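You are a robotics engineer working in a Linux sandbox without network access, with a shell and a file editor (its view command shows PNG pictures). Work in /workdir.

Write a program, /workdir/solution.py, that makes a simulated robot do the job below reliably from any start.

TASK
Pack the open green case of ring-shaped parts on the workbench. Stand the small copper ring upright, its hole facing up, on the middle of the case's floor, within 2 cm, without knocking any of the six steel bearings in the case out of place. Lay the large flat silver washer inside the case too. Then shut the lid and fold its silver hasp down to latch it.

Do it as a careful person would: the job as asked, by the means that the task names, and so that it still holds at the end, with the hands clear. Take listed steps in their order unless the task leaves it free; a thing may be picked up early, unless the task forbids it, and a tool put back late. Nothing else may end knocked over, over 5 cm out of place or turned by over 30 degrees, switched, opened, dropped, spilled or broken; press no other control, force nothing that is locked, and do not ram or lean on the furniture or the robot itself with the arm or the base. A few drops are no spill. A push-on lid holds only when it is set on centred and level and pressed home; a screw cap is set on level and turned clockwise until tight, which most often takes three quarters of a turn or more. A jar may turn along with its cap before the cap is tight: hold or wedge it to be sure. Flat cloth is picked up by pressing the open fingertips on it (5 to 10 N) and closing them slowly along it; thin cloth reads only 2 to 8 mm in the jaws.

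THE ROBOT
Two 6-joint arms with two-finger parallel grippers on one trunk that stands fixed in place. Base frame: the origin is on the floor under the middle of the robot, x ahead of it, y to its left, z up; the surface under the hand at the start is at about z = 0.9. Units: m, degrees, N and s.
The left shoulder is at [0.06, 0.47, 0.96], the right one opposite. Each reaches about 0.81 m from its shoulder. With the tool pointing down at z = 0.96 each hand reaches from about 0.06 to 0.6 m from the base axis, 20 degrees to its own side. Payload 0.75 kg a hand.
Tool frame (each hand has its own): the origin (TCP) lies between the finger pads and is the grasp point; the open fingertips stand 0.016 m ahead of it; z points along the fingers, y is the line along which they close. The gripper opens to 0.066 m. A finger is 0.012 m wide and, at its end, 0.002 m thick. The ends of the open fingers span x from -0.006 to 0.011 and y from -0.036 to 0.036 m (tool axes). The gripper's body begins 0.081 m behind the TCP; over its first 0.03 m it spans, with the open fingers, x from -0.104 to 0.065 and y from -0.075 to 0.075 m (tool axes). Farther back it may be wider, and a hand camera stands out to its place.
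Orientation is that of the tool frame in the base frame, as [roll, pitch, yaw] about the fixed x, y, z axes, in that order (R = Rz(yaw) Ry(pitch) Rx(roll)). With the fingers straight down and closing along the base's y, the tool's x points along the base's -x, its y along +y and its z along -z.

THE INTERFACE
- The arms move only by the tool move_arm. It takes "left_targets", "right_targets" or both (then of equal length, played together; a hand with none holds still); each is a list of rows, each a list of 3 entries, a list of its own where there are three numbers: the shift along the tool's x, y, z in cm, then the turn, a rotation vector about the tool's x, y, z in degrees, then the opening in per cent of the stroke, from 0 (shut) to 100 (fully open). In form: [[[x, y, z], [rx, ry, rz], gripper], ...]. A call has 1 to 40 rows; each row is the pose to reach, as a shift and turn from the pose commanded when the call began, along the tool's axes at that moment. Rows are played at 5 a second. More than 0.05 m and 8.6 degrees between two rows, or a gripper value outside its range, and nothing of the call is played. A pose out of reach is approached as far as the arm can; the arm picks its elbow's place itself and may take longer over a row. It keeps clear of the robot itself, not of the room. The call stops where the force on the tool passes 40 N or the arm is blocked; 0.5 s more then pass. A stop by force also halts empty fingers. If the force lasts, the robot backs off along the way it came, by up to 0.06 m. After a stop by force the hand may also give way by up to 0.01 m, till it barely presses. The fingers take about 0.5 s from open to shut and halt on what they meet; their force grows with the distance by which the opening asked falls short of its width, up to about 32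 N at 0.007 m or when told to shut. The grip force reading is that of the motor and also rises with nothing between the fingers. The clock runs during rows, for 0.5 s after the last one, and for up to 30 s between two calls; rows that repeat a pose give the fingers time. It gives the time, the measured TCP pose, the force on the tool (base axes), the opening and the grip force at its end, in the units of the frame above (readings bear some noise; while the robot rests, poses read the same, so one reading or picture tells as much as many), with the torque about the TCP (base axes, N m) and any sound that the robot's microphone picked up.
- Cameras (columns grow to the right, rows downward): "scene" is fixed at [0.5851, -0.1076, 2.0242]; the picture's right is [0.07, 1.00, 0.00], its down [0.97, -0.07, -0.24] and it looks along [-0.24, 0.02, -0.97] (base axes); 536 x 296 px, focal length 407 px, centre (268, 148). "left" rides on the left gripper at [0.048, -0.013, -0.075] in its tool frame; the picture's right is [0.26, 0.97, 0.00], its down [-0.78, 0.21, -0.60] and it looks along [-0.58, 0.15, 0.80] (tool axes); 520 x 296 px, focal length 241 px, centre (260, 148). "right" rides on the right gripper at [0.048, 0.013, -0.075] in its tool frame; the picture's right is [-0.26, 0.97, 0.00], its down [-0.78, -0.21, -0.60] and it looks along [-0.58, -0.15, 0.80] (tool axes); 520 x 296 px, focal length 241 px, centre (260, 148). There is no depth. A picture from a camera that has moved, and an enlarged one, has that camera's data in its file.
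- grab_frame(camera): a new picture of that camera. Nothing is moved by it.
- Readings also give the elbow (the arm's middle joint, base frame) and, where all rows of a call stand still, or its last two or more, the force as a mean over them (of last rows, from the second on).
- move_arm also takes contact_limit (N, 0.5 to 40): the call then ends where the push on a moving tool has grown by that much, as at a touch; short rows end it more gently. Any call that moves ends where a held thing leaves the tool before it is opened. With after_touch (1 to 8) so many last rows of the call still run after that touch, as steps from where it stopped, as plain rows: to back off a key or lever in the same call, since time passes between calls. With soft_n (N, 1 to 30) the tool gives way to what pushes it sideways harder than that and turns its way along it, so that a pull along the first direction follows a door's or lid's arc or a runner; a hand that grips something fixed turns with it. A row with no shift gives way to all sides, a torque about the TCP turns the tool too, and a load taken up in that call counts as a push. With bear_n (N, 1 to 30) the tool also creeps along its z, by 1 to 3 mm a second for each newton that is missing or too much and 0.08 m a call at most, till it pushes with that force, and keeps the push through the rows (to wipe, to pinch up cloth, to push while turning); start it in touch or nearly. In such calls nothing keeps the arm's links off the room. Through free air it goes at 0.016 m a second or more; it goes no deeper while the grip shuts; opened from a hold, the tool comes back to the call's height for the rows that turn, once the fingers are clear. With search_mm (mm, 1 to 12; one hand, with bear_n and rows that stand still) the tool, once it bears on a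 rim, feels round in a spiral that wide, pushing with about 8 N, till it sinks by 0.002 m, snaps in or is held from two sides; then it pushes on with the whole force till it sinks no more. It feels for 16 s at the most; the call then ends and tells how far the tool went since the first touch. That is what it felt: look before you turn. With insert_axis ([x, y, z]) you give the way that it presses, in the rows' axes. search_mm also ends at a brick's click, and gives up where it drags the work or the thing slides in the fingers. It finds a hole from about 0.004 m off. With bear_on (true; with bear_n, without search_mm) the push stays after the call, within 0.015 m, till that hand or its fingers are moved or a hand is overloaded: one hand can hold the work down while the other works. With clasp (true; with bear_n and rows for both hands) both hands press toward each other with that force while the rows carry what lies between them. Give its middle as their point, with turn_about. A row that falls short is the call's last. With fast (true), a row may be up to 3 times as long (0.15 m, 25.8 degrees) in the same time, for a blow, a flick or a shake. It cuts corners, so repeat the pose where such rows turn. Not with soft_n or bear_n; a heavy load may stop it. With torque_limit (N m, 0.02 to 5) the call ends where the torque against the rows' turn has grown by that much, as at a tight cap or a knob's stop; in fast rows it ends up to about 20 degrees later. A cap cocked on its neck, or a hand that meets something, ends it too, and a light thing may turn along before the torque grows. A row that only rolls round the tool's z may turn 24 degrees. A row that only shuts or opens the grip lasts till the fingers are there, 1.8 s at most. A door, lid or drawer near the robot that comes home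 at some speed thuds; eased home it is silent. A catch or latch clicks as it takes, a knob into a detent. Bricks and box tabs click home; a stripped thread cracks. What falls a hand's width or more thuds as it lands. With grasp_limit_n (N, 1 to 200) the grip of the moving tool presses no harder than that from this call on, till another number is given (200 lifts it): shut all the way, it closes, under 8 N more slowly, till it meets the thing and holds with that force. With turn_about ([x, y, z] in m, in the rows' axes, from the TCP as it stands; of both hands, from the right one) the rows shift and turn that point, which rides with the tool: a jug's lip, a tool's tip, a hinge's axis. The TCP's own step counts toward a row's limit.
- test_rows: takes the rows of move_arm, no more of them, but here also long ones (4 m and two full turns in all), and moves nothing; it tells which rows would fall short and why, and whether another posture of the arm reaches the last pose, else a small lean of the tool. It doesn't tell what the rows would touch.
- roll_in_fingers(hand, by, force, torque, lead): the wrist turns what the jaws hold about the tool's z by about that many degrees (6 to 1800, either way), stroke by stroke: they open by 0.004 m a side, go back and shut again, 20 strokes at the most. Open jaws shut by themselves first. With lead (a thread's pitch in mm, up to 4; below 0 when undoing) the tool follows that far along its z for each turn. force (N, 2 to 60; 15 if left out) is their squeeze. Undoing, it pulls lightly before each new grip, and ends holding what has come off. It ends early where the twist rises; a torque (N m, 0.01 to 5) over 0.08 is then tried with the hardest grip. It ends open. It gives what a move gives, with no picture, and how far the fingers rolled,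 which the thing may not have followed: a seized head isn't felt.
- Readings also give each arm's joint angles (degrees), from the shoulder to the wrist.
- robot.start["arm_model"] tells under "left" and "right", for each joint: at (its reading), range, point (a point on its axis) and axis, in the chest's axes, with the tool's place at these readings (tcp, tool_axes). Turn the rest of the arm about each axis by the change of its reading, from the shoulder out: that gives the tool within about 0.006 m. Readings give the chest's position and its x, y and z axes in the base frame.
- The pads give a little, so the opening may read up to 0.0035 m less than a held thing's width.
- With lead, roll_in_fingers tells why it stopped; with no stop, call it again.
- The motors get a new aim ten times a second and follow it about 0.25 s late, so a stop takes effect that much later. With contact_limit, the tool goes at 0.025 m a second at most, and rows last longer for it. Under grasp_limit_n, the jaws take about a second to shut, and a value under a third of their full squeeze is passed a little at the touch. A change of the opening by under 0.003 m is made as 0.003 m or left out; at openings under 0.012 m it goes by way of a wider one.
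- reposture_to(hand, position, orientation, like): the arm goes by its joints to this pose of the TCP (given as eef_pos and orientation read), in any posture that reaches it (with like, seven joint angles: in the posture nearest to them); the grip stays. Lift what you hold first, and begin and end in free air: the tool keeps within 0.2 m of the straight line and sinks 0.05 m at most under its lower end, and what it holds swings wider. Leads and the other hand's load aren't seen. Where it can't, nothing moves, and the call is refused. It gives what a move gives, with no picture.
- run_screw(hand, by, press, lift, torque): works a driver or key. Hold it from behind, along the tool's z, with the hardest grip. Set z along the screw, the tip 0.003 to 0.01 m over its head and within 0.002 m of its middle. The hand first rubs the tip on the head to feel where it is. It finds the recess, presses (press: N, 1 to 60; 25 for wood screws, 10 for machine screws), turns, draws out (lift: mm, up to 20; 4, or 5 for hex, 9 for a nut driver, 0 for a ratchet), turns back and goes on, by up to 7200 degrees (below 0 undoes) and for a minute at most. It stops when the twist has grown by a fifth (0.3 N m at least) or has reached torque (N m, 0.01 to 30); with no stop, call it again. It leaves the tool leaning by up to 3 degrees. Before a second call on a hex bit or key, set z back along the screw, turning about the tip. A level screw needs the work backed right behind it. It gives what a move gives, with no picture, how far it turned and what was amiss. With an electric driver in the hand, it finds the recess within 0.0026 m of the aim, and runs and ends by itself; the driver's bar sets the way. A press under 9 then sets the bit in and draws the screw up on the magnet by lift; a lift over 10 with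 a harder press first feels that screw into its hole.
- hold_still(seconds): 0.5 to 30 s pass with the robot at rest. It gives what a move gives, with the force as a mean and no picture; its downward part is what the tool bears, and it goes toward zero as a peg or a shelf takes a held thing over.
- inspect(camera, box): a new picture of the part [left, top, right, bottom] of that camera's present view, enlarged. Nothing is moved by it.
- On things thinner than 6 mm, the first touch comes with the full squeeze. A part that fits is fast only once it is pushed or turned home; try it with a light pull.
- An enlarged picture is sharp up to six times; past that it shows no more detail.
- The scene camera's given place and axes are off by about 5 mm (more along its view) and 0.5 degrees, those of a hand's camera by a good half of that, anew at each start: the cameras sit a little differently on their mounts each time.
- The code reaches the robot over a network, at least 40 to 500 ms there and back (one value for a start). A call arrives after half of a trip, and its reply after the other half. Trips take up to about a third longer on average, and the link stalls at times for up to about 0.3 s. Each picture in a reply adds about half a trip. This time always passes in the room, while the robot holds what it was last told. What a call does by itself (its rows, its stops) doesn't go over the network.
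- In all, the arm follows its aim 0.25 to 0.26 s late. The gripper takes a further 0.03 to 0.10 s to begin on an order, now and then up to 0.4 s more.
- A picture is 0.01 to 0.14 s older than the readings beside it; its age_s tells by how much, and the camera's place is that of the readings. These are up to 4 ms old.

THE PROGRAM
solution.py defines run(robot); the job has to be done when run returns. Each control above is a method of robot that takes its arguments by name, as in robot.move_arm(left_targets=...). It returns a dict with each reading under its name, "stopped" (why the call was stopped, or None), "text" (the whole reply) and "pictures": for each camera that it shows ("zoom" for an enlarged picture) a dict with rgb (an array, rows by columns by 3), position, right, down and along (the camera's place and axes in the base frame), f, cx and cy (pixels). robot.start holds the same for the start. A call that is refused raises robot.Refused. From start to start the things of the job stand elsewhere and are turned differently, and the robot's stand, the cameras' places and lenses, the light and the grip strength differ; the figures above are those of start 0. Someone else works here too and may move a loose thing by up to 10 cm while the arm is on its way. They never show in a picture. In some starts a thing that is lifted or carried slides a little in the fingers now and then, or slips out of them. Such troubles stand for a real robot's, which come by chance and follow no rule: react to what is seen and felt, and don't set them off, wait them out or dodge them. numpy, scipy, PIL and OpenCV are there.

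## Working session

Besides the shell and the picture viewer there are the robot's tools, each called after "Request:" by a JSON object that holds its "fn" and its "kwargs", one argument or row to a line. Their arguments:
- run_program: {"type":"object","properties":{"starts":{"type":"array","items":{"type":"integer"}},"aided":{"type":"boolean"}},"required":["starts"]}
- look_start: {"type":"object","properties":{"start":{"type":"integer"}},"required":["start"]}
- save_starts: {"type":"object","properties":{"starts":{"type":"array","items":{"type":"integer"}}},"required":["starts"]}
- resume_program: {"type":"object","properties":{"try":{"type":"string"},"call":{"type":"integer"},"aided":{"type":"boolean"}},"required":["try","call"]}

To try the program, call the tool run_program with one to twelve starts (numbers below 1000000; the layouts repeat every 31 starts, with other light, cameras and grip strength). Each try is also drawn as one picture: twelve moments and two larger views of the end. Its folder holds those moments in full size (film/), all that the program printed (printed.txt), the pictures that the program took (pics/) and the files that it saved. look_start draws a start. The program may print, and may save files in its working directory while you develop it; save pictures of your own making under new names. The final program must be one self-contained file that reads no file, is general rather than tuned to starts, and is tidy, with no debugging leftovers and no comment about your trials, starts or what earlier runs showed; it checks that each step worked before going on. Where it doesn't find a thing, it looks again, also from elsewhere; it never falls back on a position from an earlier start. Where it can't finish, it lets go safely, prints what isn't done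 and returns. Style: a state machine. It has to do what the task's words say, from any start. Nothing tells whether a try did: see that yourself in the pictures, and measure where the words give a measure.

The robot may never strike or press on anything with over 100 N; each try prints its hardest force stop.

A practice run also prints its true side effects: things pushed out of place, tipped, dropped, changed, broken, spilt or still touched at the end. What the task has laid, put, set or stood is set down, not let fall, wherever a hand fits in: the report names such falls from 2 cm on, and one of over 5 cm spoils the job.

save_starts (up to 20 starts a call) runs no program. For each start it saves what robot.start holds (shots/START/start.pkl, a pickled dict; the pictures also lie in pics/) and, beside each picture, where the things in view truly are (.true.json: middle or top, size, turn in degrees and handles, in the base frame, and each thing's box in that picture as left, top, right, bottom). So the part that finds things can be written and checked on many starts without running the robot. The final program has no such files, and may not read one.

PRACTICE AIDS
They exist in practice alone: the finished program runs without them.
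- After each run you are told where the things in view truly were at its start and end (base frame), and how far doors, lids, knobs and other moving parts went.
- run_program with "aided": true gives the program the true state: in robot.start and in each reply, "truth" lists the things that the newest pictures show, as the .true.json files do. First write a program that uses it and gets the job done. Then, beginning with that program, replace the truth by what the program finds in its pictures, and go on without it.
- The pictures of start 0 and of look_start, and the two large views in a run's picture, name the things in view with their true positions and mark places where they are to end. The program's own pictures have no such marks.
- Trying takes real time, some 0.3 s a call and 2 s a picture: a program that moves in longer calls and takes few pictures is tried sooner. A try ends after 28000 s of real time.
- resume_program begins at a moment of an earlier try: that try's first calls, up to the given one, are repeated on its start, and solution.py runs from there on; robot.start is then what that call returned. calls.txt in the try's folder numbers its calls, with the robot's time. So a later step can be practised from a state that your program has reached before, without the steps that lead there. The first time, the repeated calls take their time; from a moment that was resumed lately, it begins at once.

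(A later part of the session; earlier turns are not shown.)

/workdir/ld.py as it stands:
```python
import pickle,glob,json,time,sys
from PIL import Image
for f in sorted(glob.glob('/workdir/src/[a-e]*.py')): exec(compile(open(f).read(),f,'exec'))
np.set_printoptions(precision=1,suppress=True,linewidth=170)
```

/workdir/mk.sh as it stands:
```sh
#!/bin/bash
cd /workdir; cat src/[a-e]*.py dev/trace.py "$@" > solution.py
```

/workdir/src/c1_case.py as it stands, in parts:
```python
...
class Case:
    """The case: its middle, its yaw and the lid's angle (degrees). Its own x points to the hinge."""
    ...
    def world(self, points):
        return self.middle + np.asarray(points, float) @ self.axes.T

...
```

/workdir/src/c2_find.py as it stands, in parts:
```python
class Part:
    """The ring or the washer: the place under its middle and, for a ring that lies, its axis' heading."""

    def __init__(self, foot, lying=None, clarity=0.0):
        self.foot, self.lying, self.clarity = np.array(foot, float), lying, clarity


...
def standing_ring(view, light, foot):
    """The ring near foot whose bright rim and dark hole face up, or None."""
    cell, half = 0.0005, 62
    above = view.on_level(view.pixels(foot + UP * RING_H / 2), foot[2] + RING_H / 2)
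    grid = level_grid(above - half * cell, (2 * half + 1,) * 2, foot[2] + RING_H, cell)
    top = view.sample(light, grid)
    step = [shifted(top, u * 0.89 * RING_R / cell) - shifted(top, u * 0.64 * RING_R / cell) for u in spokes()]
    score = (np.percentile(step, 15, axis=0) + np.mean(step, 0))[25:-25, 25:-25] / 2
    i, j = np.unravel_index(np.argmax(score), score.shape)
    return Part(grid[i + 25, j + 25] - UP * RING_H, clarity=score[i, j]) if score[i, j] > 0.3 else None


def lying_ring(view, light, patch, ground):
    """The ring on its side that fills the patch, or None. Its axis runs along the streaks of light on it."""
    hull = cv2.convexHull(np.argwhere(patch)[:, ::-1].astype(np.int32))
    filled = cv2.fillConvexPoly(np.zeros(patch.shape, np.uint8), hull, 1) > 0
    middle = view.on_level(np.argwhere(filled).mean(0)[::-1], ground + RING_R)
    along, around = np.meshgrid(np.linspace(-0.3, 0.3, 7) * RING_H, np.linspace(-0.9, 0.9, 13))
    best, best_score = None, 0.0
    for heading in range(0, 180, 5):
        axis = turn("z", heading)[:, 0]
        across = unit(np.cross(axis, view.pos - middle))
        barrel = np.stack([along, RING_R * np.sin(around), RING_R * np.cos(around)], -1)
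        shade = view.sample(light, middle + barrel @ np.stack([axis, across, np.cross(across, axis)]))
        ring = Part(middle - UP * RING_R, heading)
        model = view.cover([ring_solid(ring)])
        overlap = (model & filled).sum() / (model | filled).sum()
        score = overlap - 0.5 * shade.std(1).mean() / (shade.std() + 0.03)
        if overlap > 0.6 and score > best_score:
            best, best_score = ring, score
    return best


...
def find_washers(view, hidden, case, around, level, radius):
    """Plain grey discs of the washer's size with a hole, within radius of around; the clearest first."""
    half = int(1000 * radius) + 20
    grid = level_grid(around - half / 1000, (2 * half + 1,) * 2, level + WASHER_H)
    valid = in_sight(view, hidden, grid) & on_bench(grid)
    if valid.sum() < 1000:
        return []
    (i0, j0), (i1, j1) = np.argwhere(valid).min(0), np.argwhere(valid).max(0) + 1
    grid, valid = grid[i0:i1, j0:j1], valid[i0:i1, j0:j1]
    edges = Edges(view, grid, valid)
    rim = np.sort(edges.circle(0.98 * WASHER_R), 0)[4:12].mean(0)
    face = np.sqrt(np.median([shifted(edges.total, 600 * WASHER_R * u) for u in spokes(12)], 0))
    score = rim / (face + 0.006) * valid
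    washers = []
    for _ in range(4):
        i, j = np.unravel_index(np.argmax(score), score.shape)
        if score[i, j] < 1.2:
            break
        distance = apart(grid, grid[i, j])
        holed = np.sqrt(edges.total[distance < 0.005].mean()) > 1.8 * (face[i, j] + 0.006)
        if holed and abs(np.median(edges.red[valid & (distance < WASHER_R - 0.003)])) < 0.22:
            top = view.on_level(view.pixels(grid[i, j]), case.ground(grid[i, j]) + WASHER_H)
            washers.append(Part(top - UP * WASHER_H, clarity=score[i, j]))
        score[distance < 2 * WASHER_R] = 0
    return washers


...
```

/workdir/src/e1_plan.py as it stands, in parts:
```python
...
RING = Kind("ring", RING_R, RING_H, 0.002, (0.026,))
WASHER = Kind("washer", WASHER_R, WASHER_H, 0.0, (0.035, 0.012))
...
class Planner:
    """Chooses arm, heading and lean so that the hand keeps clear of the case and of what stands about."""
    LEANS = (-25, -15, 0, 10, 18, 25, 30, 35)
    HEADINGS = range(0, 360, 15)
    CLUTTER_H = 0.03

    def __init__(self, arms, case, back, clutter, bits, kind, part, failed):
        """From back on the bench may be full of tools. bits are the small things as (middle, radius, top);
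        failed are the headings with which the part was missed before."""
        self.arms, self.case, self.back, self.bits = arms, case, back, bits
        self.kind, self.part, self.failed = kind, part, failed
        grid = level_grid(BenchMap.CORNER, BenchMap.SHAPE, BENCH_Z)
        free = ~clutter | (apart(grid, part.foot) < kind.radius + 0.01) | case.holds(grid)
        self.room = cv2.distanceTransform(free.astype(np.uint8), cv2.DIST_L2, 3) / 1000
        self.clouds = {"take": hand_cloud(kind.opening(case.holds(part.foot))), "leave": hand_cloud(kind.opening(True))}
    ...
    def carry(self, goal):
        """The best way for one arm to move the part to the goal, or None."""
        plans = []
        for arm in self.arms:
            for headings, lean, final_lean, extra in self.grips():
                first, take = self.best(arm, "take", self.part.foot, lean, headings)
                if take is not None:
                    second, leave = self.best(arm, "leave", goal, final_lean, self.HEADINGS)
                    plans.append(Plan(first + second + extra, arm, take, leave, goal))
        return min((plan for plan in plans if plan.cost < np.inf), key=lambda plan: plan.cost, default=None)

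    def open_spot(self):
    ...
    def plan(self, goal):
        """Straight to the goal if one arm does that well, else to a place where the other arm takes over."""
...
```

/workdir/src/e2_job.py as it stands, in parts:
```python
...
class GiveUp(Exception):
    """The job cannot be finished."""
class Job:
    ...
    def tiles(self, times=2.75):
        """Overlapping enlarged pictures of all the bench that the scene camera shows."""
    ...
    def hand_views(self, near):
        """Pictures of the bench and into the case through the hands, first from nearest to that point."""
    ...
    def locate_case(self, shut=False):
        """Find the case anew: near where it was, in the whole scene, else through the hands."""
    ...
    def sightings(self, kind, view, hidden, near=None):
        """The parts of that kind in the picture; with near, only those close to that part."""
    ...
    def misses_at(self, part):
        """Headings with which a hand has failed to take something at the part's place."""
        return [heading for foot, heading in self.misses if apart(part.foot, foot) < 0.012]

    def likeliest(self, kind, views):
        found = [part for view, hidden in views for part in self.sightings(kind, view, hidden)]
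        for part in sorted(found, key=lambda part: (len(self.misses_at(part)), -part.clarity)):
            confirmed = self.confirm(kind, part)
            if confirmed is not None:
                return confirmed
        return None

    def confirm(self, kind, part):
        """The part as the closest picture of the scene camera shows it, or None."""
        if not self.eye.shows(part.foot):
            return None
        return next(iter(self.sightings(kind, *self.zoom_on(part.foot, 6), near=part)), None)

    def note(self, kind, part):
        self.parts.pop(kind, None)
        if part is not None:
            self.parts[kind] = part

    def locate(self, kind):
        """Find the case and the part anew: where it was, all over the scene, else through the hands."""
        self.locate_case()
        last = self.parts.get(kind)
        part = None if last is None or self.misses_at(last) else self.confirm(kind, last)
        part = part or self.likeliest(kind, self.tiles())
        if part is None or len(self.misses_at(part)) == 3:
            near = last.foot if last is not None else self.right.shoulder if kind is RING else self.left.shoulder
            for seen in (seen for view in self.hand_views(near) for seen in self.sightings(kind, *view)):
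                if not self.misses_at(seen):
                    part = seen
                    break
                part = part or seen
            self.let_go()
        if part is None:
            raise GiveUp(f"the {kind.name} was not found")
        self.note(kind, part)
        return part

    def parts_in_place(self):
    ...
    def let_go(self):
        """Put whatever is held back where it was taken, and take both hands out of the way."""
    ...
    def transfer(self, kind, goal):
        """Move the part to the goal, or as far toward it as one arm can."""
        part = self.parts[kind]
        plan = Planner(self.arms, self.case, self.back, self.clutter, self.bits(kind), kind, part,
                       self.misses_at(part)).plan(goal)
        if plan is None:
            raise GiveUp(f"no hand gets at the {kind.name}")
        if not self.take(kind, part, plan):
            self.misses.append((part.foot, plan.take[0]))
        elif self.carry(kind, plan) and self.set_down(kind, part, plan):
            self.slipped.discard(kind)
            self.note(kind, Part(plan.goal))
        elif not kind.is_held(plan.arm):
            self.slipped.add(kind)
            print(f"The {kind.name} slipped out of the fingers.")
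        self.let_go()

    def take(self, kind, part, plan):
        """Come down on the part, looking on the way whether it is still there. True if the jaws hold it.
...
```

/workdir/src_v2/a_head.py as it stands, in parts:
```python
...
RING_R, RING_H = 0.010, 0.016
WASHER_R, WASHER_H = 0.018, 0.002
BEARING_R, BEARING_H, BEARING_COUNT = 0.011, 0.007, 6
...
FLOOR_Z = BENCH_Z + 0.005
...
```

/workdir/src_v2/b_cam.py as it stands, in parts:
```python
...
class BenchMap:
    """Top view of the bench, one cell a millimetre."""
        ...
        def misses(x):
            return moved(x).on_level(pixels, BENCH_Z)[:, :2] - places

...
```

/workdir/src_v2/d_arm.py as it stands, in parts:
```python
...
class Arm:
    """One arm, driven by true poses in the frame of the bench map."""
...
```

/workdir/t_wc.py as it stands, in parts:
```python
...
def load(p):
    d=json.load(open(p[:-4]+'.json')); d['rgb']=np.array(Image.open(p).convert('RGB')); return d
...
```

View /workdir/my/a.png

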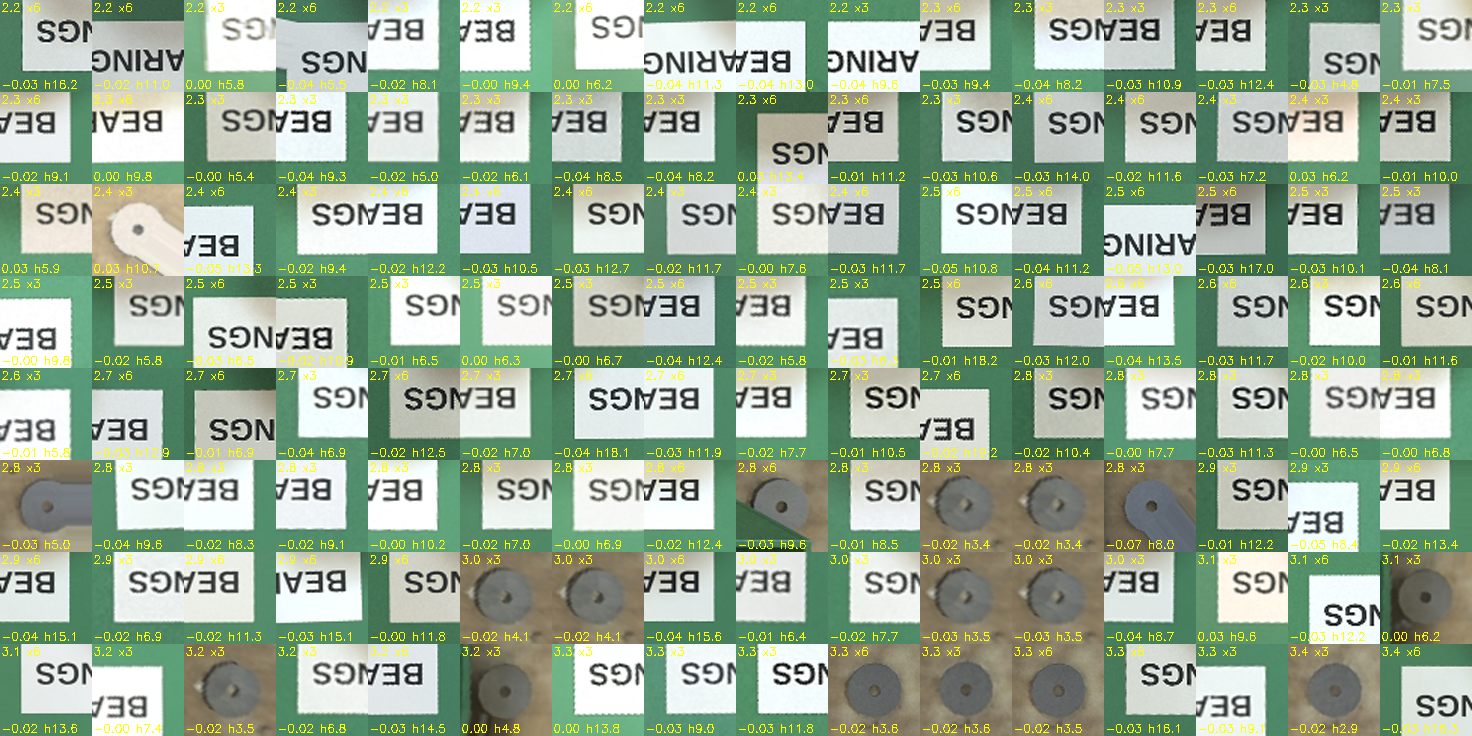

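View /workdir/my/b.png

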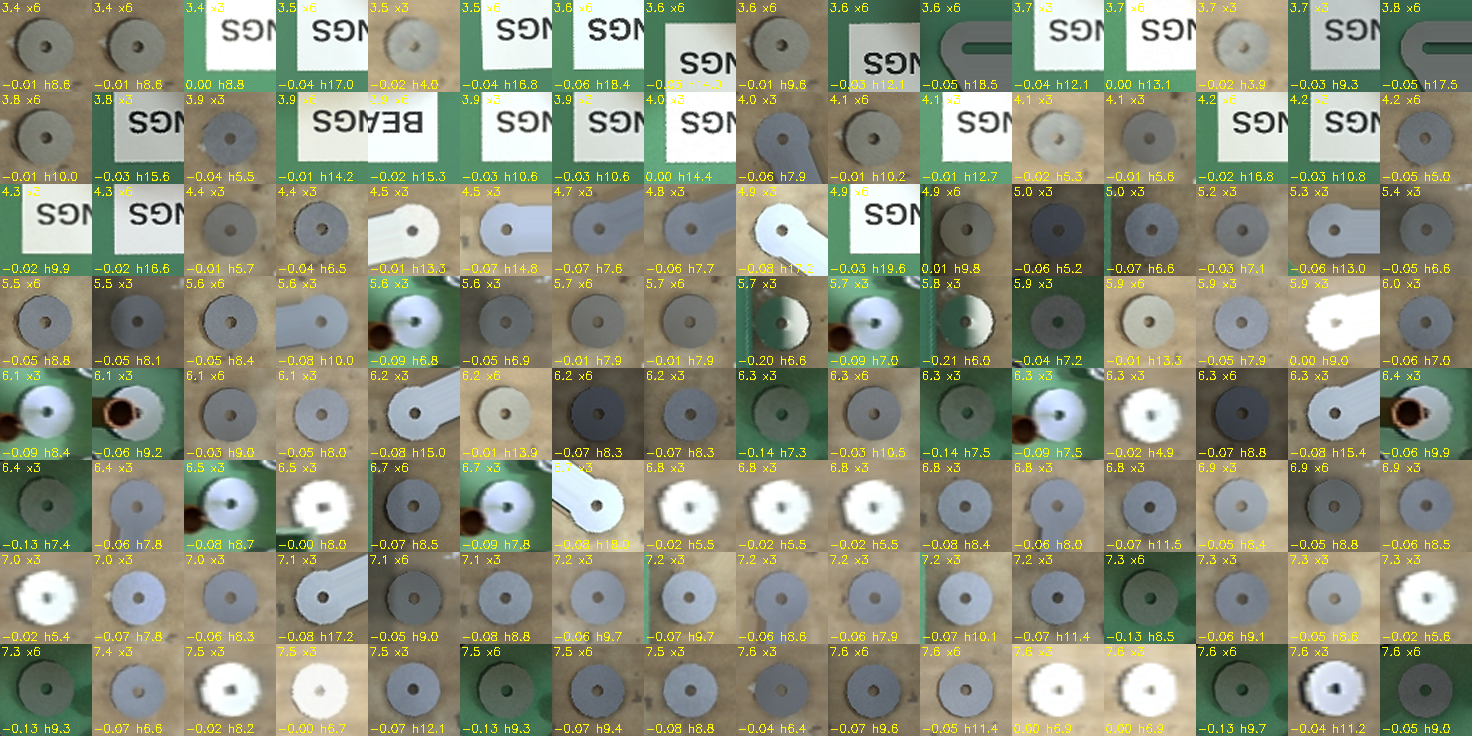

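View /workdir/start0/pics/000_scene.png

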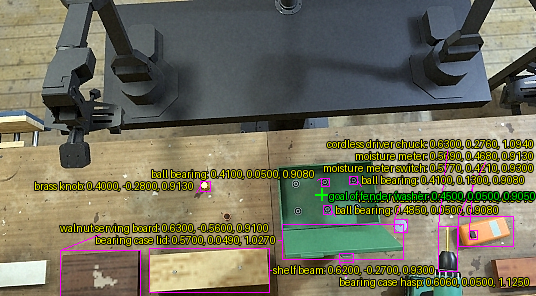

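```bash
cd /workdir && cp -r src src_v2b && cat t_plan.py | head -40; python - <<'P'
import re
def sub(f,a,b):
    s=open(f).read(); assert s.count(a)==1,(f,a,s.count(a)); open(f,'w').write(s.replace(a,b))
f='src/c2_find.py'
sub(f,'''    """The ring or the washer: the place under its middle and, for a ring that lies, its axis' heading."""
''','''    """The ring or the washer: the place under its middle and, for a ring that lies, its axis' heading.

    A sighting with a clarity under 1 may be of something else.
    """
''')
sub(f,'clarity=score[i, j]) if score[i, j] > 0.3 else None','clarity=score[i, j] / 0.15) if score[i, j] > 0.3 else None')
sub(f,'''        if overlap > 0.6 and score > best_score:
            best, best_score = ring, score
''','''        if overlap > 0.6 and score > best_score:
            best, best_score = Part(ring.foot, heading, 2 * overlap), score
''')
sub(f,'''    """Plain grey discs of the washer's size with a hole, within radius of around; the clearest first."""
''','''    """Plain discs of the washer's size with a hole, within radius of around; the clearest first.

    A faint one has to be grey. A clear one may mirror the colour of what stands beside it.
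    """
''')
sub(f,'''    score = rim / (face + 0.006) * valid
''','''    score = 0.4 * rim / (face + 0.006) * valid
''')
sub(f,'''        if score[i, j] < 1.2:
''','''        if score[i, j] < 0.48:
''')
sub(f,'''        if holed and abs(np.median(edges.red[valid & (distance < WASHER_R - 0.003)])) < 0.22:
''','''        grey = abs(np.median(edges.red[valid & (distance < WASHER_R - 0.003)])) < 0.22
        if holed and (grey or score[i, j] > 1.2):
''')
f='src/e2_job.py'
sub(f,'''    def likeliest(self, kind, views):
        found = [part for view, hidden in views for part in self.sightings(kind, view, hidden)]
        for part in sorted(found, key=lambda part: (len(self.misses_at(part)), -part.clarity)):
''','''    def trust(self, part):
        """A sighting's clarity, less for each miss at its place."""
        return 0.0 if part is None else part.clarity / (1 + len(self.misses_at(part)) / 2)

    def likeliest(self, kind, views):
        found = [part for view, hidden in views for part in self.sightings(kind, view, hidden)]
        for part in sorted(found, key=self.trust, reverse=True):
''')
sub(f,'''        """Find the case and the part anew: where it was, all over the scene, else through the hands."""
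        self.locate_case()
        last = self.parts.get(kind)
        part = None if last is None or self.misses_at(last) else self.confirm(kind, last)
        part = part or self.likeliest(kind, self.tiles())
        if part is None or len(self.misses_at(part)) == 3:
            near = last.foot if last is not None else self.right.shoulder if kind is RING else self.left.shoulder
            for seen in (seen for view in self.hand_views(near) for seen in self.sightings(kind, *view)):
                if not self.misses_at(seen):
                    part = seen
                    break
                part = part or seen
            self.let_go()
        if part is None:
            raise GiveUp(f"the {kind.name} was not found")
        self.note(kind, part)
        return part
''','''        """Find the case and the part anew: where it was, else wherever it is now."""
        self.locate_case()
        last = self.parts.get(kind)
        part = None if last is None or self.misses_at(last) else self.confirm(kind, last)
        part = part or self.search(kind, last)
        if part is None:
            raise GiveUp(f"the {kind.name} was not found")
        self.note(kind, part)
        return part

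    def search(self, kind, last):
        """Look for the part all over the scene and, while there is doubt, through the hands."""
        part = self.likeliest(kind, self.tiles())
        near = last.foot if last is not None else self.right.shoulder if kind is RING else self.left.shoulder
        views = self.hand_views(near)
        while self.trust(part) < 1 and (view := next(views, None)):
            part = max([part] + self.sightings(kind, *view), key=self.trust)
        self.let_go()
        return part
''')
sub(f,'''        if plan is None:
            raise GiveUp(f"no hand gets at the {kind.name}")
        if not self.take(kind, part, plan):
''','''        if plan is None:
            print(f"No hand gets at the {kind.name} without touching something else.")
            self.misses.append((part.foot, np.nan))
        elif not self.take(kind, part, plan):
''')
P
```

```text
exec(open('ld.py').read())
for s in range(31):
    st=pickle.load(open(f'shots/{s}/start.pkl','rb')); b=BenchMap(); v=View.of(st['pictures']['scene']); rb=type('R',(),{'start':st}); arms=[Arm(rb,x,b) for x in('left','right')]
    T={}
    for f in glob.glob(f'shots/{s}/pics/*.true.json'):
        d=json.load(open(f)); d=d if isinstance(d,list) else [x for x in d.values() if isinstance(x,list)][0]
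        for t in d:
            if 'centre' in t: T[t['name']]=t
    y0=T['bearing case hasp']['centre'][1] if 'bearing case hasp' in T else T['bearing case']['centre'][1]; c=Case(0.45,y0,0,110); clutter=(apart(b.grid,np.array([0.4,y0-0.33,0]))<0.015)
    bits=[(c.world([x,y,0]),BEARING_R,FLOOR_Z+BEARING_H) for x in(-0.04,0.035) for y in(-0.08,0,0.08)]; out=f'{s} y0={y0}'
    t=time.time()
    for kind,name,goal in((RING,'copper ferrule',c.world([0,0,FLOOR_Z])),(WASHER,'fender washer',c.world([-0.002,0.05,FLOOR_Z]))):
        if name not in T: out+=' | ?'; continue
        part=Part(T[name]['centre'][:2]+[0.9]); out+=f' | {part.foot[:2].round(2).tolist()}'
        for _ in range(2):
            p=Planner(arms,c,0.55,clutter,bits+([(c.middle,RING_R,FLOOR_Z+RING_H)] if kind is WASHER else []),kind,part,[]).plan(goal)
            if p is None: out+=' NONE'; break
            out+=f' {p.arm.side[0]} {p.cost:.1f} {p.take} {p.leave[0]} g{np.round(c.local(p.gate)[:2]*1000).astype(int).tolist()} L{np.round(np.array(p.lifts)*1000).astype(int).tolist()}'
            if p.goal is goal: break
            out+=f' via {p.goal[:2].round(2).tolist()}'; part=Part(p.goal)
    print(out,'%.1fs'%(time.time()-t))
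```

```bash
cd /workdir && cat > t_lim.py <<'E'
exec(open('ld.py').read())
st=pickle.load(open('shots/0/start.pkl','rb')); b=BenchMap(); rb=type('R',(),{'start':st}); arms=[Arm(rb,x,b) for x in('left','right')]
clutter=np.zeros(b.SHAPE,bool)
def show(tag,c,kind,foot,back=0.565):
    bits=[(c.world([x,y,0]),BEARING_R,FLOOR_Z+BEARING_H) for x in(-0.04,0.035) for y in(-0.08,0,0.08)]
    goal=c.world([0,0,FLOOR_Z]) if kind is RING else c.world([-0.002,0.05,FLOOR_Z]); part=Part(foot); out=tag
    for _ in range(3):
        p=Planner(arms,c,back,clutter,bits+([(c.middle,RING_R,FLOOR_Z+RING_H)] if kind is WASHER else []),kind,part,[]).plan(goal)
        if p is None: out+=' NONE'; break
        out+=f' | {p.arm.side[0]} {p.cost:.1f} {p.take} {p.leave[0]}'
        if p.goal is goal: break
        out+=f' via {p.goal[:2].round(2).tolist()}'; part=Part(p.goal)
    print(out,flush=True)
c=Case(0.4513,0.0598,1.3,109)
show('false',c,WASHER,[0.6,0.111,0.9])
for l in ((0,0.149),(0.05,0.149),(0.08,0.149),(-0.06,0.149),(-0.104,0.0),(-0.104,0.1),(-0.104,-0.1),(0,-0.149),(0.06,-0.149)): show('wall %s'%(l,),c,WASHER,c.world([*l,0.9]))
for l in ((0,0.104),(-0.059,0.104),(-0.059,0.04),(0.059,0.04)): show('in %s'%(l,),c,WASHER,c.world([*l,FLOOR_Z]))
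for d in ((0.1,0),(0.07,0.07),(0.07,-0.07),(0.05,0),(-0.1,0),(0,0.1),(0,-0.1)):
    c=Case(0.45+d[0],0.05+d[1],0,110)
    show('moved %s R'%(d,),c,RING,[0.42,-0.25,0.9]); show('moved %s W'%(d,),c,WASHER,[0.38,0.33,0.9])
E
time python t_lim.py
```

```text
false | l 107.9 (345, 35) 300 via [0.3, 0.02] | l 0.6 (300, 10) 270
wall (0, 0.149) | l 1.4 (270, 10) 270
wall (0.05, 0.149) | l 5.1 (285, 18) 270
wall (0.08, 0.149) | l 17.0 (270, 18) 270
wall (-0.06, 0.149) | l 1.3 (270, 10) 270
wall (-0.104, 0.0) | l 1.4 (0, 10) 270
wall (-0.104, 0.1) | l 1.2 (0, 10) 270
wall (-0.104, -0.1) | l 6.0 (345, 25) 270
wall (0, -0.149) | r 1.5 (90, 18) 60 via [0.3, -0.02] | l 0.8 (300, 10) 270
wall (0.06, -0.149) | r 8.3 (75, 35) 60 via [0.3, -0.02] | l 0.8 (300, 10) 270
in (0, 0.104) | l 3.4 (90, 10) 270
in (-0.059, 0.104) | l 37.8 (315, 18) 270
in (-0.059, 0.04) | l 3.9 (180, 10) 270
in (0.059, 0.04) | l 7.1 (180, -25) 90
moved (0.1, 0) R | r 0.2 (30, 10) 60 via [0.32, -0.02] | l 20.5 (300, 35) 285
moved (0.1, 0) W | l 6.8 (330, -25) 180
moved (0.07, 0.07) R | r 0.2 (30, 10) 60 via [0.32, -0.02] | l 3.0 (60, -25) 180
moved (0.07, 0.07) W | l 2.8 (330, -15) 180
moved (0.07, -0.07) R | r 0.2 (30, 10) 60 via [0.32, -0.02] | r 10.3 (60, 30) 45
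moved (0.07, -0.07) W | l 0.2 (330, 10) 300 via [0.32, 0.02] | l 20.1 (300, 30) 315
moved (0.05, 0) R | r 0.2 (30, 10) 60 via [0.32, -0.02] | l 3.7 (180, -25) 165
moved (0.05, 0) W | l 2.3 (330, 18) 300
moved (-0.1, 0) R | r 2.1 (30, 18) 30
moved (-0.1, 0) W | l 0.2 (330, 0) 270
moved (0, 0.1) R | r 0.2 (30, 10) 60 via [0.3, -0.02] | l 0.6 (300, 18) 345
moved (0, 0.1) W | l 0.4 (300, 0) 270
moved (0, -0.1) R | r 1.0 (30, 18) 15
moved (0, -0.1) W | l 3.6 (330, -25) 90
real	0m13.668s
user	0m13.100s
sys	0m0.369s
```

```bash
cd /workdir && python - <<'P'
def sub(f,a,b):
    s=open(f).read(); assert s.count(a)==1,(f,a,s.count(a)); open(f,'w').write(s.replace(a,b))
f='src/e1_plan.py'
sub(f,'''    CLUTTER_H = 0.03
''','''    CLUTTER_H = 0.03
    COLLISION_COST = 30
''')
sub(f,'''        """The best way for one arm to move the part to the goal, or None."""
''','''        """The best way for one arm to move the part to the goal; None if each would run into something."""
''')
sub(f,'''        return min((plan for plan in plans if plan.cost < np.inf), key=lambda plan: plan.cost, default=None)
''','''        return min((p for p in plans if p.cost < self.COLLISION_COST), key=lambda p: p.cost, default=None)
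''')
P
python t_lim.py | head -14; ./mk.sh; python -m py_compile solution.py
```

```text
false NONE
wall (0, 0.149) | l 1.4 (270, 10) 270
wall (0.05, 0.149) | l 5.1 (285, 18) 270
wall (0.08, 0.149) | l 17.0 (270, 18) 270
wall (-0.06, 0.149) | l 1.3 (270, 10) 270
wall (-0.104, 0.0) | l 1.4 (0, 10) 270
wall (-0.104, 0.1) | l 1.2 (0, 10) 270
wall (-0.104, -0.1) | l 6.0 (345, 25) 270
wall (0, -0.149) | r 1.5 (90, 18) 60 via [0.3, -0.02] | l 0.8 (300, 10) 270
wall (0.06, -0.149) | r 8.3 (75, 35) 60 via [0.3, -0.02] | l 0.8 (300, 10) 270
in (0, 0.104) | l 3.4 (90, 10) 270
in (-0.059, 0.104) NONE
in (-0.059, 0.04) | l 3.9 (180, 10) 270
in (0.059, 0.04) | l 7.1 (180, -25) 90Traceback (most recent call last):
  File "/workdir/t_lim.py", line 20, in <module>
    show('moved %s R'%(d,),c,RING,[0.42,-0.25,0.9]); show('moved %s W'%(d,),c,WASHER,[0.38,0.33,0.9])
    ~~~~^^^^^^^^^^^^^^^^^^^^^^^^^^^^^^^^^^^^^^^^^^^
  File "/workdir/t_lim.py", line 13, in show
    print(out,flush=True)
    ~~~~~^^^^^^^^^^^^^^^^
BrokenPipeError: [Errno 32] Broken pipe
Exception ignored on flushing sys.stdout:
BrokenPipeError: [Errno 32] Broken pipe
```

Request:
{"fn": "run_program", "kwargs": {
  "starts": [905569,161803,748999,73205],
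  "aided": true
}}

```text
start 905569: the program ran to its end; ended at 233 s after 138 calls; force stops 0; side effects: none; picture: runs/049_start905569/film.png
truly, at the start (base frame, m): copper ferrule middle [0.418, -0.232, 0.908], turned 139.0 degrees; bearing case top [0.45, 0.05, 0.905], turned -90.0 degrees; ball bearing middle [0.41, 0.05, 0.908], turned -87.0 degrees; ball bearing middle [0.485, 0.05, 0.908], turned -95.0 degrees; fender washer middle [0.38, 0.401, 0.901], turned -170.0 degrees; bearing case lid middle [0.57, 0.049, 1.027], turned to 110.0 degrees (shut 0.0, open 110.0); bearing case hasp middle [0.606, 0.05, 1.125], turned to 80.0 degrees (shut 0.0, open 80.0); brass knob middle [0.4, -0.28, 0.913], turned 0.0 degrees; moisture meter switch middle [0.577, 0.421, 0.93], slid to -0.0 (shut 0.0, open 0.012); moisture meter middle [0.569, 0.468, 0.913], turned 100.0 degrees; started nail middle [0.62, -0.35, 0.975], slid to 0.0 (shut 0.0, open 0.025); cordless driver chuck middle [0.63, 0.276, 1.094], turned to -0.0 degrees (shut 0.0, open 360.0); walnut serving board middle [0.63, -0.56, 0.91], turned 90.0 degrees; bar clamp middle [0.6, 0.759, 0.912], turned 0.0 degrees; ball bearing middle [0.41, 0.13, 0.908], turned -93.0 degrees; shelf beam middle [0.62, -0.27, 0.93], turned 90.0 degrees
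truly, at the end (base frame, m): bearing case lid middle [0.454, 0.048, 0.954], turned to -0.0 degrees (shut 0.0, open 110.0); bearing case hasp middle [0.365, 0.05, 0.94], turned to -0.0 degrees (shut 0.0, open 80.0); brass knob middle [0.4, -0.28, 0.913], turned 0.0 degrees; moisture meter switch middle [0.577, 0.421, 0.93], slid to -0.0 (shut 0.0, open 0.012); moisture meter middle [0.569, 0.468, 0.913], turned 100.0 degrees
truly, parts that move: bearing case lid turns from 0 (shut) to 110 (open) degrees: 110 at the start, -0 to 110 on the way, -0 at the end; bearing case hasp turns from 0 (shut) to 80 (open) degrees: 80 at the start, -0 to 80 on the way, -0 at the end; moisture meter switch slides from 0 (shut) to 12 (open) mm: -0 at the start, -0 to -0 on the way, -0 at the end; started nail slides from 0 (shut) to 25 (open) mm: 0 at the start, 0 to 0 on the way, 0 at the end; cordless driver chuck turns from 0 (shut) to 360 (open) degrees: -0 at the start, -0 to -0 on the way, -0 at the end; cordless driver trigger slides from 0 (shut) to 8 (open) mm: -0 at the start, -0 to -0 on the way, -0 at the end; old nail slides from 0 (shut) to 25 (open) mm: 16 at the start, 16 to 16 on the way, 16 at the end; cordless driver direction switch slides from 0 (shut) to 8 (open) mm: 0 at the start, 0 to 0 on the way, 0 at the end
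The washer slipped out of the fingers.
Done: the ring and the washer are in the case, the lid is shut and the hasp is latched.

start 161803: the program ran to its end; ended at 195 s after 118 calls; force stops 0; side effects: none; picture: runs/049_start161803/film.png
truly, at the start (base frame, m): bearing case top [0.45, 0.05, 0.905], turned -90.0 degrees; ball bearing middle [0.41, 0.05, 0.908], turned -87.0 degrees; ball bearing middle [0.485, 0.05, 0.908], turned -95.0 degrees; fender washer middle [0.349, 0.347, 0.901], turned 177.0 degrees; bearing case lid middle [0.57, 0.049, 1.027], turned to 110.0 degrees (shut 0.0, open 110.0); bearing case hasp middle [0.606, 0.05, 1.125], turned to 80.0 degrees (shut 0.0, open 80.0); brass knob middle [0.4, -0.28, 0.913], turned 0.0 degrees; moisture meter switch middle [0.577, 0.421, 0.93], slid to -0.0 (shut 0.0, open 0.012); moisture meter middle [0.569, 0.468, 0.913], turned 100.0 degrees; started nail middle [0.62, -0.35, 0.975], slid to 0.0 (shut 0.0, open 0.025); cordless driver chuck middle [0.63, 0.276, 1.094], turned to -0.0 degrees (shut 0.0, open 360.0); walnut serving board middle [0.63, -0.56, 0.91], turned 90.0 degrees; bar clamp middle [0.6, 0.759, 0.912], turned 0.0 degrees; shelf beam middle [0.62, -0.27, 0.93], turned 90.0 degrees; cordless driver trigger middle [0.684, 0.266, 1.051], slid to -0.0 (shut 0.0, open 0.008); cordless driver direction switch middle [0.691, 0.269, 1.07], slid to 0.0 (shut 0.0, open 0.008)
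truly, at the end (base frame, m): bearing case lid middle [0.453, 0.051, 0.954], turned to -0.0 degrees (shut 0.0, open 110.0); bearing case hasp middle [0.365, 0.053, 0.94], turned to -0.0 degrees (shut 0.0, open 80.0); brass knob middle [0.4, -0.28, 0.913], turned 0.0 degrees
truly, parts that move: bearing case lid turns from 0 (shut) to 110 (open) degrees: 110 at the start, -0 to 110 on the way, -0 at the end; bearing case hasp turns from 0 (shut) to 80 (open) degrees: 80 at the start, -0 to 80 on the way, -0 at the end; moisture meter switch slides from 0 (shut) to 12 (open) mm: -0 at the start, -0 to -0 on the way, -0 at the end; started nail slides from 0 (shut) to 25 (open) mm: 0 at the start, 0 to 0 on the way, 0 at the end; cordless driver chuck turns from 0 (shut) to 360 (open) degrees: -0 at the start, -0 to -0 on the way, -0 at the end; cordless driver trigger slides from 0 (shut) to 8 (open) mm: -0 at the start, -0 to -0 on the way, -0 at the end; cordless driver direction switch slides from 0 (shut) to 8 (open) mm: 0 at the start, 0 to 0 on the way, 0 at the end; centre top bench drawer slides from 0 (shut) to 380 (open) mm: 0 at the start, 0 to 0 on the way, 0 at the end
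Done: the ring and the washer are in the case, the lid is shut and the hasp is latched.

start 748999: the program ran to its end; ended at 199 s after 119 calls; force stops 0; side effects: none; picture: runs/049_start748999/film.png
truly, at the start (base frame, m): copper ferrule middle [0.387, -0.206, 0.908], turned -23.0 degrees; bearing case top [0.45, 0.05, 0.905], turned -90.0 degrees; ball bearing middle [0.41, 0.05, 0.908], turned -87.0 degrees; ball bearing middle [0.485, 0.05, 0.908], turned -95.0 degrees; fender washer middle [0.351, 0.29, 0.901], turned 83.0 degrees; bearing case lid middle [0.57, 0.049, 1.027], turned to 110.0 degrees (shut 0.0, open 110.0); bearing case hasp middle [0.606, 0.05, 1.125], turned to 80.0 degrees (shut 0.0, open 80.0); brass knob middle [0.4, -0.28, 0.913], turned 0.0 degrees; moisture meter switch middle [0.577, 0.421, 0.93], slid to -0.0 (shut 0.0, open 0.012); moisture meter middle [0.569, 0.468, 0.913], turned 100.0 degrees; started nail middle [0.62, -0.35, 0.975], slid to 0.0 (shut 0.0, open 0.025); cordless driver chuck middle [0.63, 0.276, 1.094], turned to -0.0 degrees (shut 0.0, open 360.0); walnut serving board middle [0.63, -0.56, 0.91], turned 90.0 degrees; bar clamp middle [0.6, 0.759, 0.912], turned 0.0 degrees; ball bearing middle [0.41, 0.13, 0.908], turned -93.0 degrees; shelf beam middle [0.62, -0.27, 0.93], turned 90.0 degrees
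truly, at the end (base frame, m): bearing case lid middle [0.448, 0.05, 0.954], turned to -0.0 degrees (shut 0.0, open 110.0); bearing case hasp middle [0.36, 0.051, 0.94], turned to -0.0 degrees (shut 0.0, open 80.0); brass knob middle [0.4, -0.28, 0.913], turned 0.0 degrees; moisture meter switch middle [0.577, 0.421, 0.93], slid to -0.0 (shut 0.0, open 0.012); moisture meter middle [0.569, 0.468, 0.913], turned 100.0 degrees
truly, parts that move: bearing case lid turns from 0 (shut) to 110 (open) degrees: 110 at the start, -0 to 110 on the way, -0 at the end; bearing case hasp turns from 0 (shut) to 80 (open) degrees: 80 at the start, -0 to 80 on the way, -0 at the end; moisture meter switch slides from 0 (shut) to 12 (open) mm: -0 at the start, -0 to -0 on the way, -0 at the end; started nail slides from 0 (shut) to 25 (open) mm: 0 at the start, 0 to 0 on the way, 0 at the end; cordless driver chuck turns from 0 (shut) to 360 (open) degrees: -0 at the start, -0 to -0 on the way, -0 at the end; centre top bench drawer slides from 0 (shut) to 380 (open) mm: 0 at the start, 0 to 0 on the way, 0 at the end
Done: the ring and the washer are in the case, the lid is shut and the hasp is latched.

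start 73205: the program ran to its end; ended at 326 s after 191 calls; force stops 0; side effects: none; picture: runs/049_start73205/film.png
truly, at the start (base frame, m): copper ferrule middle [0.314, -0.258, 0.908], turned 85.0 degrees; bearing case top [0.45, 0.05, 0.905], turned -90.0 degrees; ball bearing middle [0.41, 0.05, 0.908], turned -87.0 degrees; ball bearing middle [0.485, 0.05, 0.908], turned -95.0 degrees; fender washer middle [0.349, 0.347, 0.901], turned 177.0 degrees; bearing case lid middle [0.57, 0.049, 1.027], turned to 110.0 degrees (shut 0.0, open 110.0); bearing case hasp middle [0.606, 0.05, 1.125], turned to 80.0 degrees (shut 0.0, open 80.0); brass knob middle [0.4, -0.28, 0.913], turned 0.0 degrees; moisture meter switch middle [0.577, 0.421, 0.93], slid to -0.0 (shut 0.0, open 0.012); moisture meter middle [0.569, 0.468, 0.913], turned 100.0 degrees; started nail middle [0.62, -0.35, 0.975], slid to 0.0 (shut 0.0, open 0.025); cordless driver chuck middle [0.63, 0.276, 1.094], turned to -0.0 degrees (shut 0.0, open 360.0); walnut serving board middle [0.63, -0.56, 0.91], turned 90.0 degrees; bar clamp middle [0.6, 0.759, 0.912], turned 0.0 degrees; ball bearing middle [0.41, 0.13, 0.908], turned -93.0 degrees; shelf beam middle [0.62, -0.27, 0.93], turned 90.0 degrees
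truly, at the end (base frame, m): bearing case lid middle [0.453, 0.05, 0.954], turned to -0.0 degrees (shut 0.0, open 110.0); bearing case hasp middle [0.364, 0.05, 0.94], turned to -0.0 degrees (shut 0.0, open 80.0); brass knob middle [0.4, -0.28, 0.913], turned 0.0 degrees; moisture meter middle [0.569, 0.468, 0.913], turned 100.0 degrees; moisture meter switch middle [0.577, 0.421, 0.93], slid to -0.0 (shut 0.0, open 0.012)
truly, parts that move: bearing case lid turns from 0 (shut) to 110 (open) degrees: 110 at the start, -0 to 110 on the way, -0 at the end; bearing case hasp turns from 0 (shut) to 80 (open) degrees: 80 at the start, -0 to 80 on the way, -0 at the end; moisture meter switch slides from 0 (shut) to 12 (open) mm: -0 at the start, -0 to -0 on the way, -0 at the end; started nail slides from 0 (shut) to 25 (open) mm: 0 at the start, 0 to 0 on the way, 0 at the end; cordless driver chuck turns from 0 (shut) to 360 (open) degrees: -0 at the start, -0 to -0 on the way, -0 at the end; cordless driver trigger slides from 0 (shut) to 8 (open) mm: -0 at the start, -0 to -0 on the way, -0 at the end; cordless driver direction switch slides from 0 (shut) to 8 (open) mm: 0 at the start, 0 to 0 on the way, 0 at the end; old nail slides from 0 (shut) to 25 (open) mm: 16 at the start, 16 to 16 on the way, 16 at the end
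Done: the ring and the washer are in the case, the lid is shut and the hasp is latched.
```

```bash
cd /workdir && python sm.py 049 && grep -nE "plan |take |carry |set_down |set_grip|truth [0-9]+ fender|left the tool|sightings washer \[Part" runs/049_start905569/trace.txt | cut -c1-220
```

```text
049_start161803 t195 plans 2 slip 0 miss 0 stops 0 nolook 1 moved 0 lid 1 strokes 3 R 2,-16 z913 t0 W 0,45 z906 t0 bear 1 case [ 4.  2. -1.] hasp -0.0 | ok
049_start73205 t325 plans 5 slip 0 miss 2 stops 0 nolook 5 moved 0 lid 1 strokes 2 R 0,9 z913 t0 W -3,-40 z906 t0 bear 2 case [3. 1. 1.] hasp -0.0 | ok
049_start748999 t199 plans 3 slip 0 miss 1 stops 0 nolook 0 moved 0 lid 1 strokes 2 R 4,0 z913 t0 W 0,50 z906 t0 bear 1 case [-1.  1.  0.] hasp -0.0 | ok
049_start905569 t232 plans 4 slip 1 miss 1 stops 0 nolook 1 moved 0 lid 1 strokes 2 R 1,-1 z913 t0 W -1,47 z906 t0 bear 1 case [ 4. -2. -1.] hasp -0.0 | The washer slipped out of the fingers.
ok
2:   = truth 1 fender washer ([380, 401, 901], '', 0)
22:12 t4 sightings washer [Part([376.2 407.5 900. ] None 9.02), Part([600.2 111.5 900. ] None 0.55)]
24:13 t4 sightings washer [Part([376.2 407.5 900. ] None 11.15)]
36:22 t25 plan Plan(6.4 right [270  35] [75 35] [454.4 -80.5 451.3  59.5 905. ] lifts [18 18 21 21 21 21 24 33 54 57 57 57])
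44:28 t38 set_grip open 18.7
45:28 t38 take True
55:33 t52 carry True
60:36 t57 set_grip open 28.8
61:36 t57 set_down True
69:42 t65 sightings washer [Part([376.2 407.5 900. ] None 11.08)]
70:42 t65 plan Plan(0.5 left [345  10] [315  10] [448.  207.5 446.2 105.4 905. ] lifts [18 18 18 36 57 57 57 57 57])
73:   = truth 45 fender washer ([409, 347, 901], '', 0)
77:46 t72 take False
84:52 t77 sightings washer [Part([600.3 111.5 900. ] None 0.49)]
87:55 t77 sightings washer [Part([405.3 353.5 900. ] None 7.45), Part([600.3 111.5 900. ] None 0.53)]
89:57 t77 sightings washer [Part([405.3 353.5 900. ] None 9.87)]
90:57 t77 plan Plan(0.5 left [345  10] [315  10] [448.1 207.4 446.3 105.4 905. ] lifts [18 18 18 36 57 57 57 57 57])
95:61 t88 sightings washer [Part([406.3 354.5 900. ] None 1.59)]
98:63 t91 sightings washer [Part([406.3 354.5 900. ] None 1.28)]
100:   = truth 65 fender washer ([410, 346, 901], '', 0)
101:65 t95 set_grip open 32.0
102:65 t95 take True
103:   = truth 66 fender washer ([411, 347, 901], '', 0)
104:   ! 66 ['stopped in row 4 (left hand): the held thing left the tool; the commanded pose is now the measured one']
106:66 t97 carry False
111:71 t102 sightings washer [Part([407.3 353.5 900. ] None 9.58)]
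112:71 t102 plan Plan(0.5 left [345  10] [315  10] [448.  207.5 446.3 105.4 905. ] lifts [18 18 18 36 57 57 57 57 57])
117:75 t108 sightings washer [Part([408.3 354.5 900. ] None 1.45)]
120:77 t111 sightings washer [Part([408.3 354.5 900. ] None 1.18)]
122:   = truth 79 fender washer ([412, 348, 901], '', 0)
123:79 t114 set_grip open 32.0
124:79 t114 take True
125:   = truth 80 fender washer ([412, 348, 965], '', 1)
127:   = truth 81 fender washer ([451, 201, 966], '', 1)
131:   = truth 84 fender washer ([445, 98, 922], '', 1)
133:84 t123 carry True
134:   = truth 85 fender washer ([445, 98, 917], '', 2)
137:   = truth 86 fender washer ([447, 98, 906], '', 0)
139:87 t128 set_grip open 45.2
140:87 t128 set_down True
145:91 t134 sightings washer [Part([446.3 106.4 905. ] None 13.43)]
153:96 t134 sightings washer [Part([446.3 106.4 905. ] None 12.84)]
159:101 t145 sightings washer [Part([446.3 106.4 905. ] None 12.91)]
168:   = truth 107 fender washer ([447, 97, 906], '', 0)
188:   = truth 120 fender washer ([447, 98, 906], '', 0)
204:   = truth 131 fender washer ([452, 96, 906], '', 0)
208:   = truth 132 fender washer ([453, 96, 906], '', 0)
211:   = truth 133 fender washer ([452, 96, 906], '', 0)
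215:   = truth 135 fender washer ([453, 96, 906], '', 0)
```

```bash
cd /workdir && diff -r src_v2b src; grep -nE "plan |take |carry |set_down |place_|survey|sightings .* \[Part" runs/049_start73205/trace.txt | cut -c1-200
```

```text
diff -r src_v2b/c2_find.py src/c2_find.py
2c2,5
<     """The ring or the washer: the place under its middle and, for a ring that lies, its axis' heading."""
---
>     """The ring or the washer: the place under its middle and, for a ring that lies, its axis' heading.
> 
>     A sighting with a clarity under 1 may be of something else.
>     """
43c46
<     return Part(grid[i + 25, j + 25] - UP * RING_H, clarity=score[i, j]) if score[i, j] > 0.3 else None
---
>     return Part(grid[i + 25, j + 25] - UP * RING_H, clarity=score[i, j] / 0.15) if score[i, j] > 0.3 else None
63c66
<             best, best_score = ring, score
---
>             best, best_score = Part(ring.foot, heading, 2 * overlap), score
114c117,120
<     """Plain grey discs of the washer's size with a hole, within radius of around; the clearest first."""
---
>     """Plain discs of the washer's size with a hole, within radius of around; the clearest first.
> 
>     A faint one has to be grey. A clear one may mirror the colour of what stands beside it.
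>     """
125c131
<     score = rim / (face + 0.006) * valid
---
>     score = 0.4 * rim / (face + 0.006) * valid
129c135
<         if score[i, j] < 1.2:
---
>         if score[i, j] < 0.48:
133c139,140
<         if holed and abs(np.median(edges.red[valid & (distance < WASHER_R - 0.003)])) < 0.22:
---
>         grey = abs(np.median(edges.red[valid & (distance < WASHER_R - 0.003)])) < 0.22
>         if holed and (grey or score[i, j] > 1.2):
diff -r src_v2b/e1_plan.py src/e1_plan.py
95a96
>     COLLISION_COST = 30
161c162
<         """The best way for one arm to move the part to the goal, or None."""
---
>         """The best way for one arm to move the part to the goal; None if each would run into something."""
169c170
<         return min((plan for plan in plans if plan.cost < np.inf), key=lambda plan: plan.cost, default=None)
---
>         return min((p for p in plans if p.cost < self.COLLISION_COST), key=lambda p: p.cost, default=None)
diff -r src_v2b/e2_job.py src/e2_job.py
198a199,202
>     def trust(self, part):
>         """A sighting's clarity, less for each miss at its place."""
>         return 0.0 if part is None else part.clarity / (1 + len(self.misses_at(part)) / 2)
> 
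201c205
<         for part in sorted(found, key=lambda part: (len(self.misses_at(part)), -part.clarity)):
---
>         for part in sorted(found, key=self.trust, reverse=True):
219c223
<         """Find the case and the part anew: where it was, all over the scene, else through the hands."""
---
>         """Find the case and the part anew: where it was, else wherever it is now."""
223,231c227
<         part = part or self.likeliest(kind, self.tiles())
<         if part is None or len(self.misses_at(part)) == 3:
<             near = last.foot if last is not None else self.right.shoulder if kind is RING else self.left.shoulder
<             for seen in (seen for view in self.hand_views(near) for seen in self.sightings(kind, *view)):
<                 if not self.misses_at(seen):
<                     part = seen
<                     break
<                 part = part or seen
<             self.let_go()
---
>         part = part or self.search(kind, last)
236a233,242
>     def search(self, kind, last):
>         """Look for the part all over the scene and, while there is doubt, through the hands."""
>         part = self.likeliest(kind, self.tiles())
>         near = last.foot if last is not None else self.right.shoulder if kind is RING else self.left.shoulder
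>         views = self.hand_views(near)
>         while self.trust(part) < 1 and (view := next(views, None)):
>             part = max([part] + self.sightings(kind, *view), key=self.trust)
>         self.let_go()
>         return part
> 
335,336c341,343
<             raise GiveUp(f"no hand gets at the {kind.name}")
<         if not self.take(kind, part, plan):
---
>             print(f"No hand gets at the {kind.name} without touching something else.")
>             self.misses.append((part.foot, np.nan))
>         elif not self.take(kind, part, plan):
10:8 t4 sightings ring [Part([ 311.9 -269.6  900. ] None 9.55)]
13:9 t4 sightings ring [Part([ 311.9 -269.7  900. ] None 12.93)]
14:9 t4 sightings washer [Part([343.1 313.5 900. ] None 3.07)]
18:10 t4 sightings washer [Part([343.1 313.5 900. ] None 5.25)]
50:33 t56 survey place_ring
52:35 t56 sightings ring [Part([ 311.9 -269.7  900. ] None 13.27)]
53:35 t56 plan Plan(0.5 right [90 10] [60 10] [300. -20. 300. -20. 900.] lifts [18])
58:39 t64 sightings ring [Part([ 311.8 -269.8  900. ] None 12.44)]
63:42 t70 take True
71:46 t76 carry True
77:49 t81 set_down True
80:51 t87 place_ring place_ring
82:53 t87 sightings ring [Part([302.1 -21.3 900. ] None 7.12)]
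83:53 t87 plan Plan(0.8 left [300  18] [345  18] [350.7 107.6 444.2  35.5 905. ] lifts [18 18 18 18 21 39 57 57 57 57])
88:57 t96 sightings ring [Part([301.5 -23.7 900. ] None 7.54)]
94:61 t102 take True
103:66 t111 carry True
109:69 t116 set_down True
112:71 t122 place_ring place_ring
114:73 t122 sightings ring [Part([442.4  36.1 905. ] None 6.53)]
115:73 t122 place_ring place_washer
117:75 t122 sightings washer [Part([343.1 313.5 900. ] None 4.88)]
118:75 t122 plan Plan(2.3 left [330  30] [270  30] [340.6  -2.1 441.4 -14.2 905. ] lifts [18 18 30 45 57 60 60 60 60])
123:79 t131 sightings washer [Part([344.1 312.5 900. ] None 0.87)]
126:81 t133 sightings washer [Part([342.1 314.5 900. ] None 1.43)]
133:85 t139 take False
137:87 t144 place_washer place_washer
139:89 t144 sightings washer [Part([348.2 323.7 900. ] None 3.09)]
143:93 t144 sightings washer [Part([348.2 324.7 900. ] None 4.98)]
144:93 t144 plan Plan(2.1 left [330  25] [270  25] [340.3  -2.1 441.1 -14.2 905. ] lifts [18 18 27 45 57 57 57 57 57])
149:97 t155 sightings washer [Part([348.2 322.7 900. ] None 1.49)]
152:99 t157 sightings washer [Part([347.2 322.7 900. ] None 1.19)]
157:102 t162 take False
161:104 t167 place_washer place_washer
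163:106 t167 sightings washer [Part([353.1 333.9 900. ] None 3.48)]
167:110 t167 sightings washer [Part([353.1 333.9 900. ] None 5.16)]
168:110 t167 plan Plan(2.2 left [15 25] [270  25] [340.2  -1.8 441.  -14.  905. ] lifts [18 18 27 45 57 57 57 57 57])
173:114 t178 sightings washer [Part([353.1 331.9 900. ] None 1.70)]
176:116 t180 sightings washer [Part([354.1 331.9 900. ] None 1.00)]
181:119 t185 take True
190:124 t196 carry True
199:127 t200 set_down True
202:129 t207 place_washer place_washer
204:131 t207 sightings washer [Part([442. -11. 905.] None 1.74)]
206:133 t207 sightings ring [Part([444.2  35.2 905. ] None 7.69)]
209:134 t207 place_washer shut_lid
212:136 t207 sightings washer [Part([442. -11. 905.] None 1.69)]
213:137 t207 sightings ring [Part([443.6  35.3 905. ] None 7.41)]
222:143 t228 shut_lid place_ring
224:145 t228 sightings ring [Part([443.6  35.3 905. ] None 7.27)]
225:145 t228 place_ring place_washer
227:147 t228 sightings washer [Part([442. -11. 905.] None 1.80)]
229:149 t228 sightings ring [Part([444.4  35.5 905. ] None 6.21)]
232:150 t228 place_washer shut_lid
235:152 t228 sightings washer [Part([442. -11. 905.] None 1.91)]
236:153 t228 sightings ring [Part([443.6  35.3 905. ] None 7.34)]
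```

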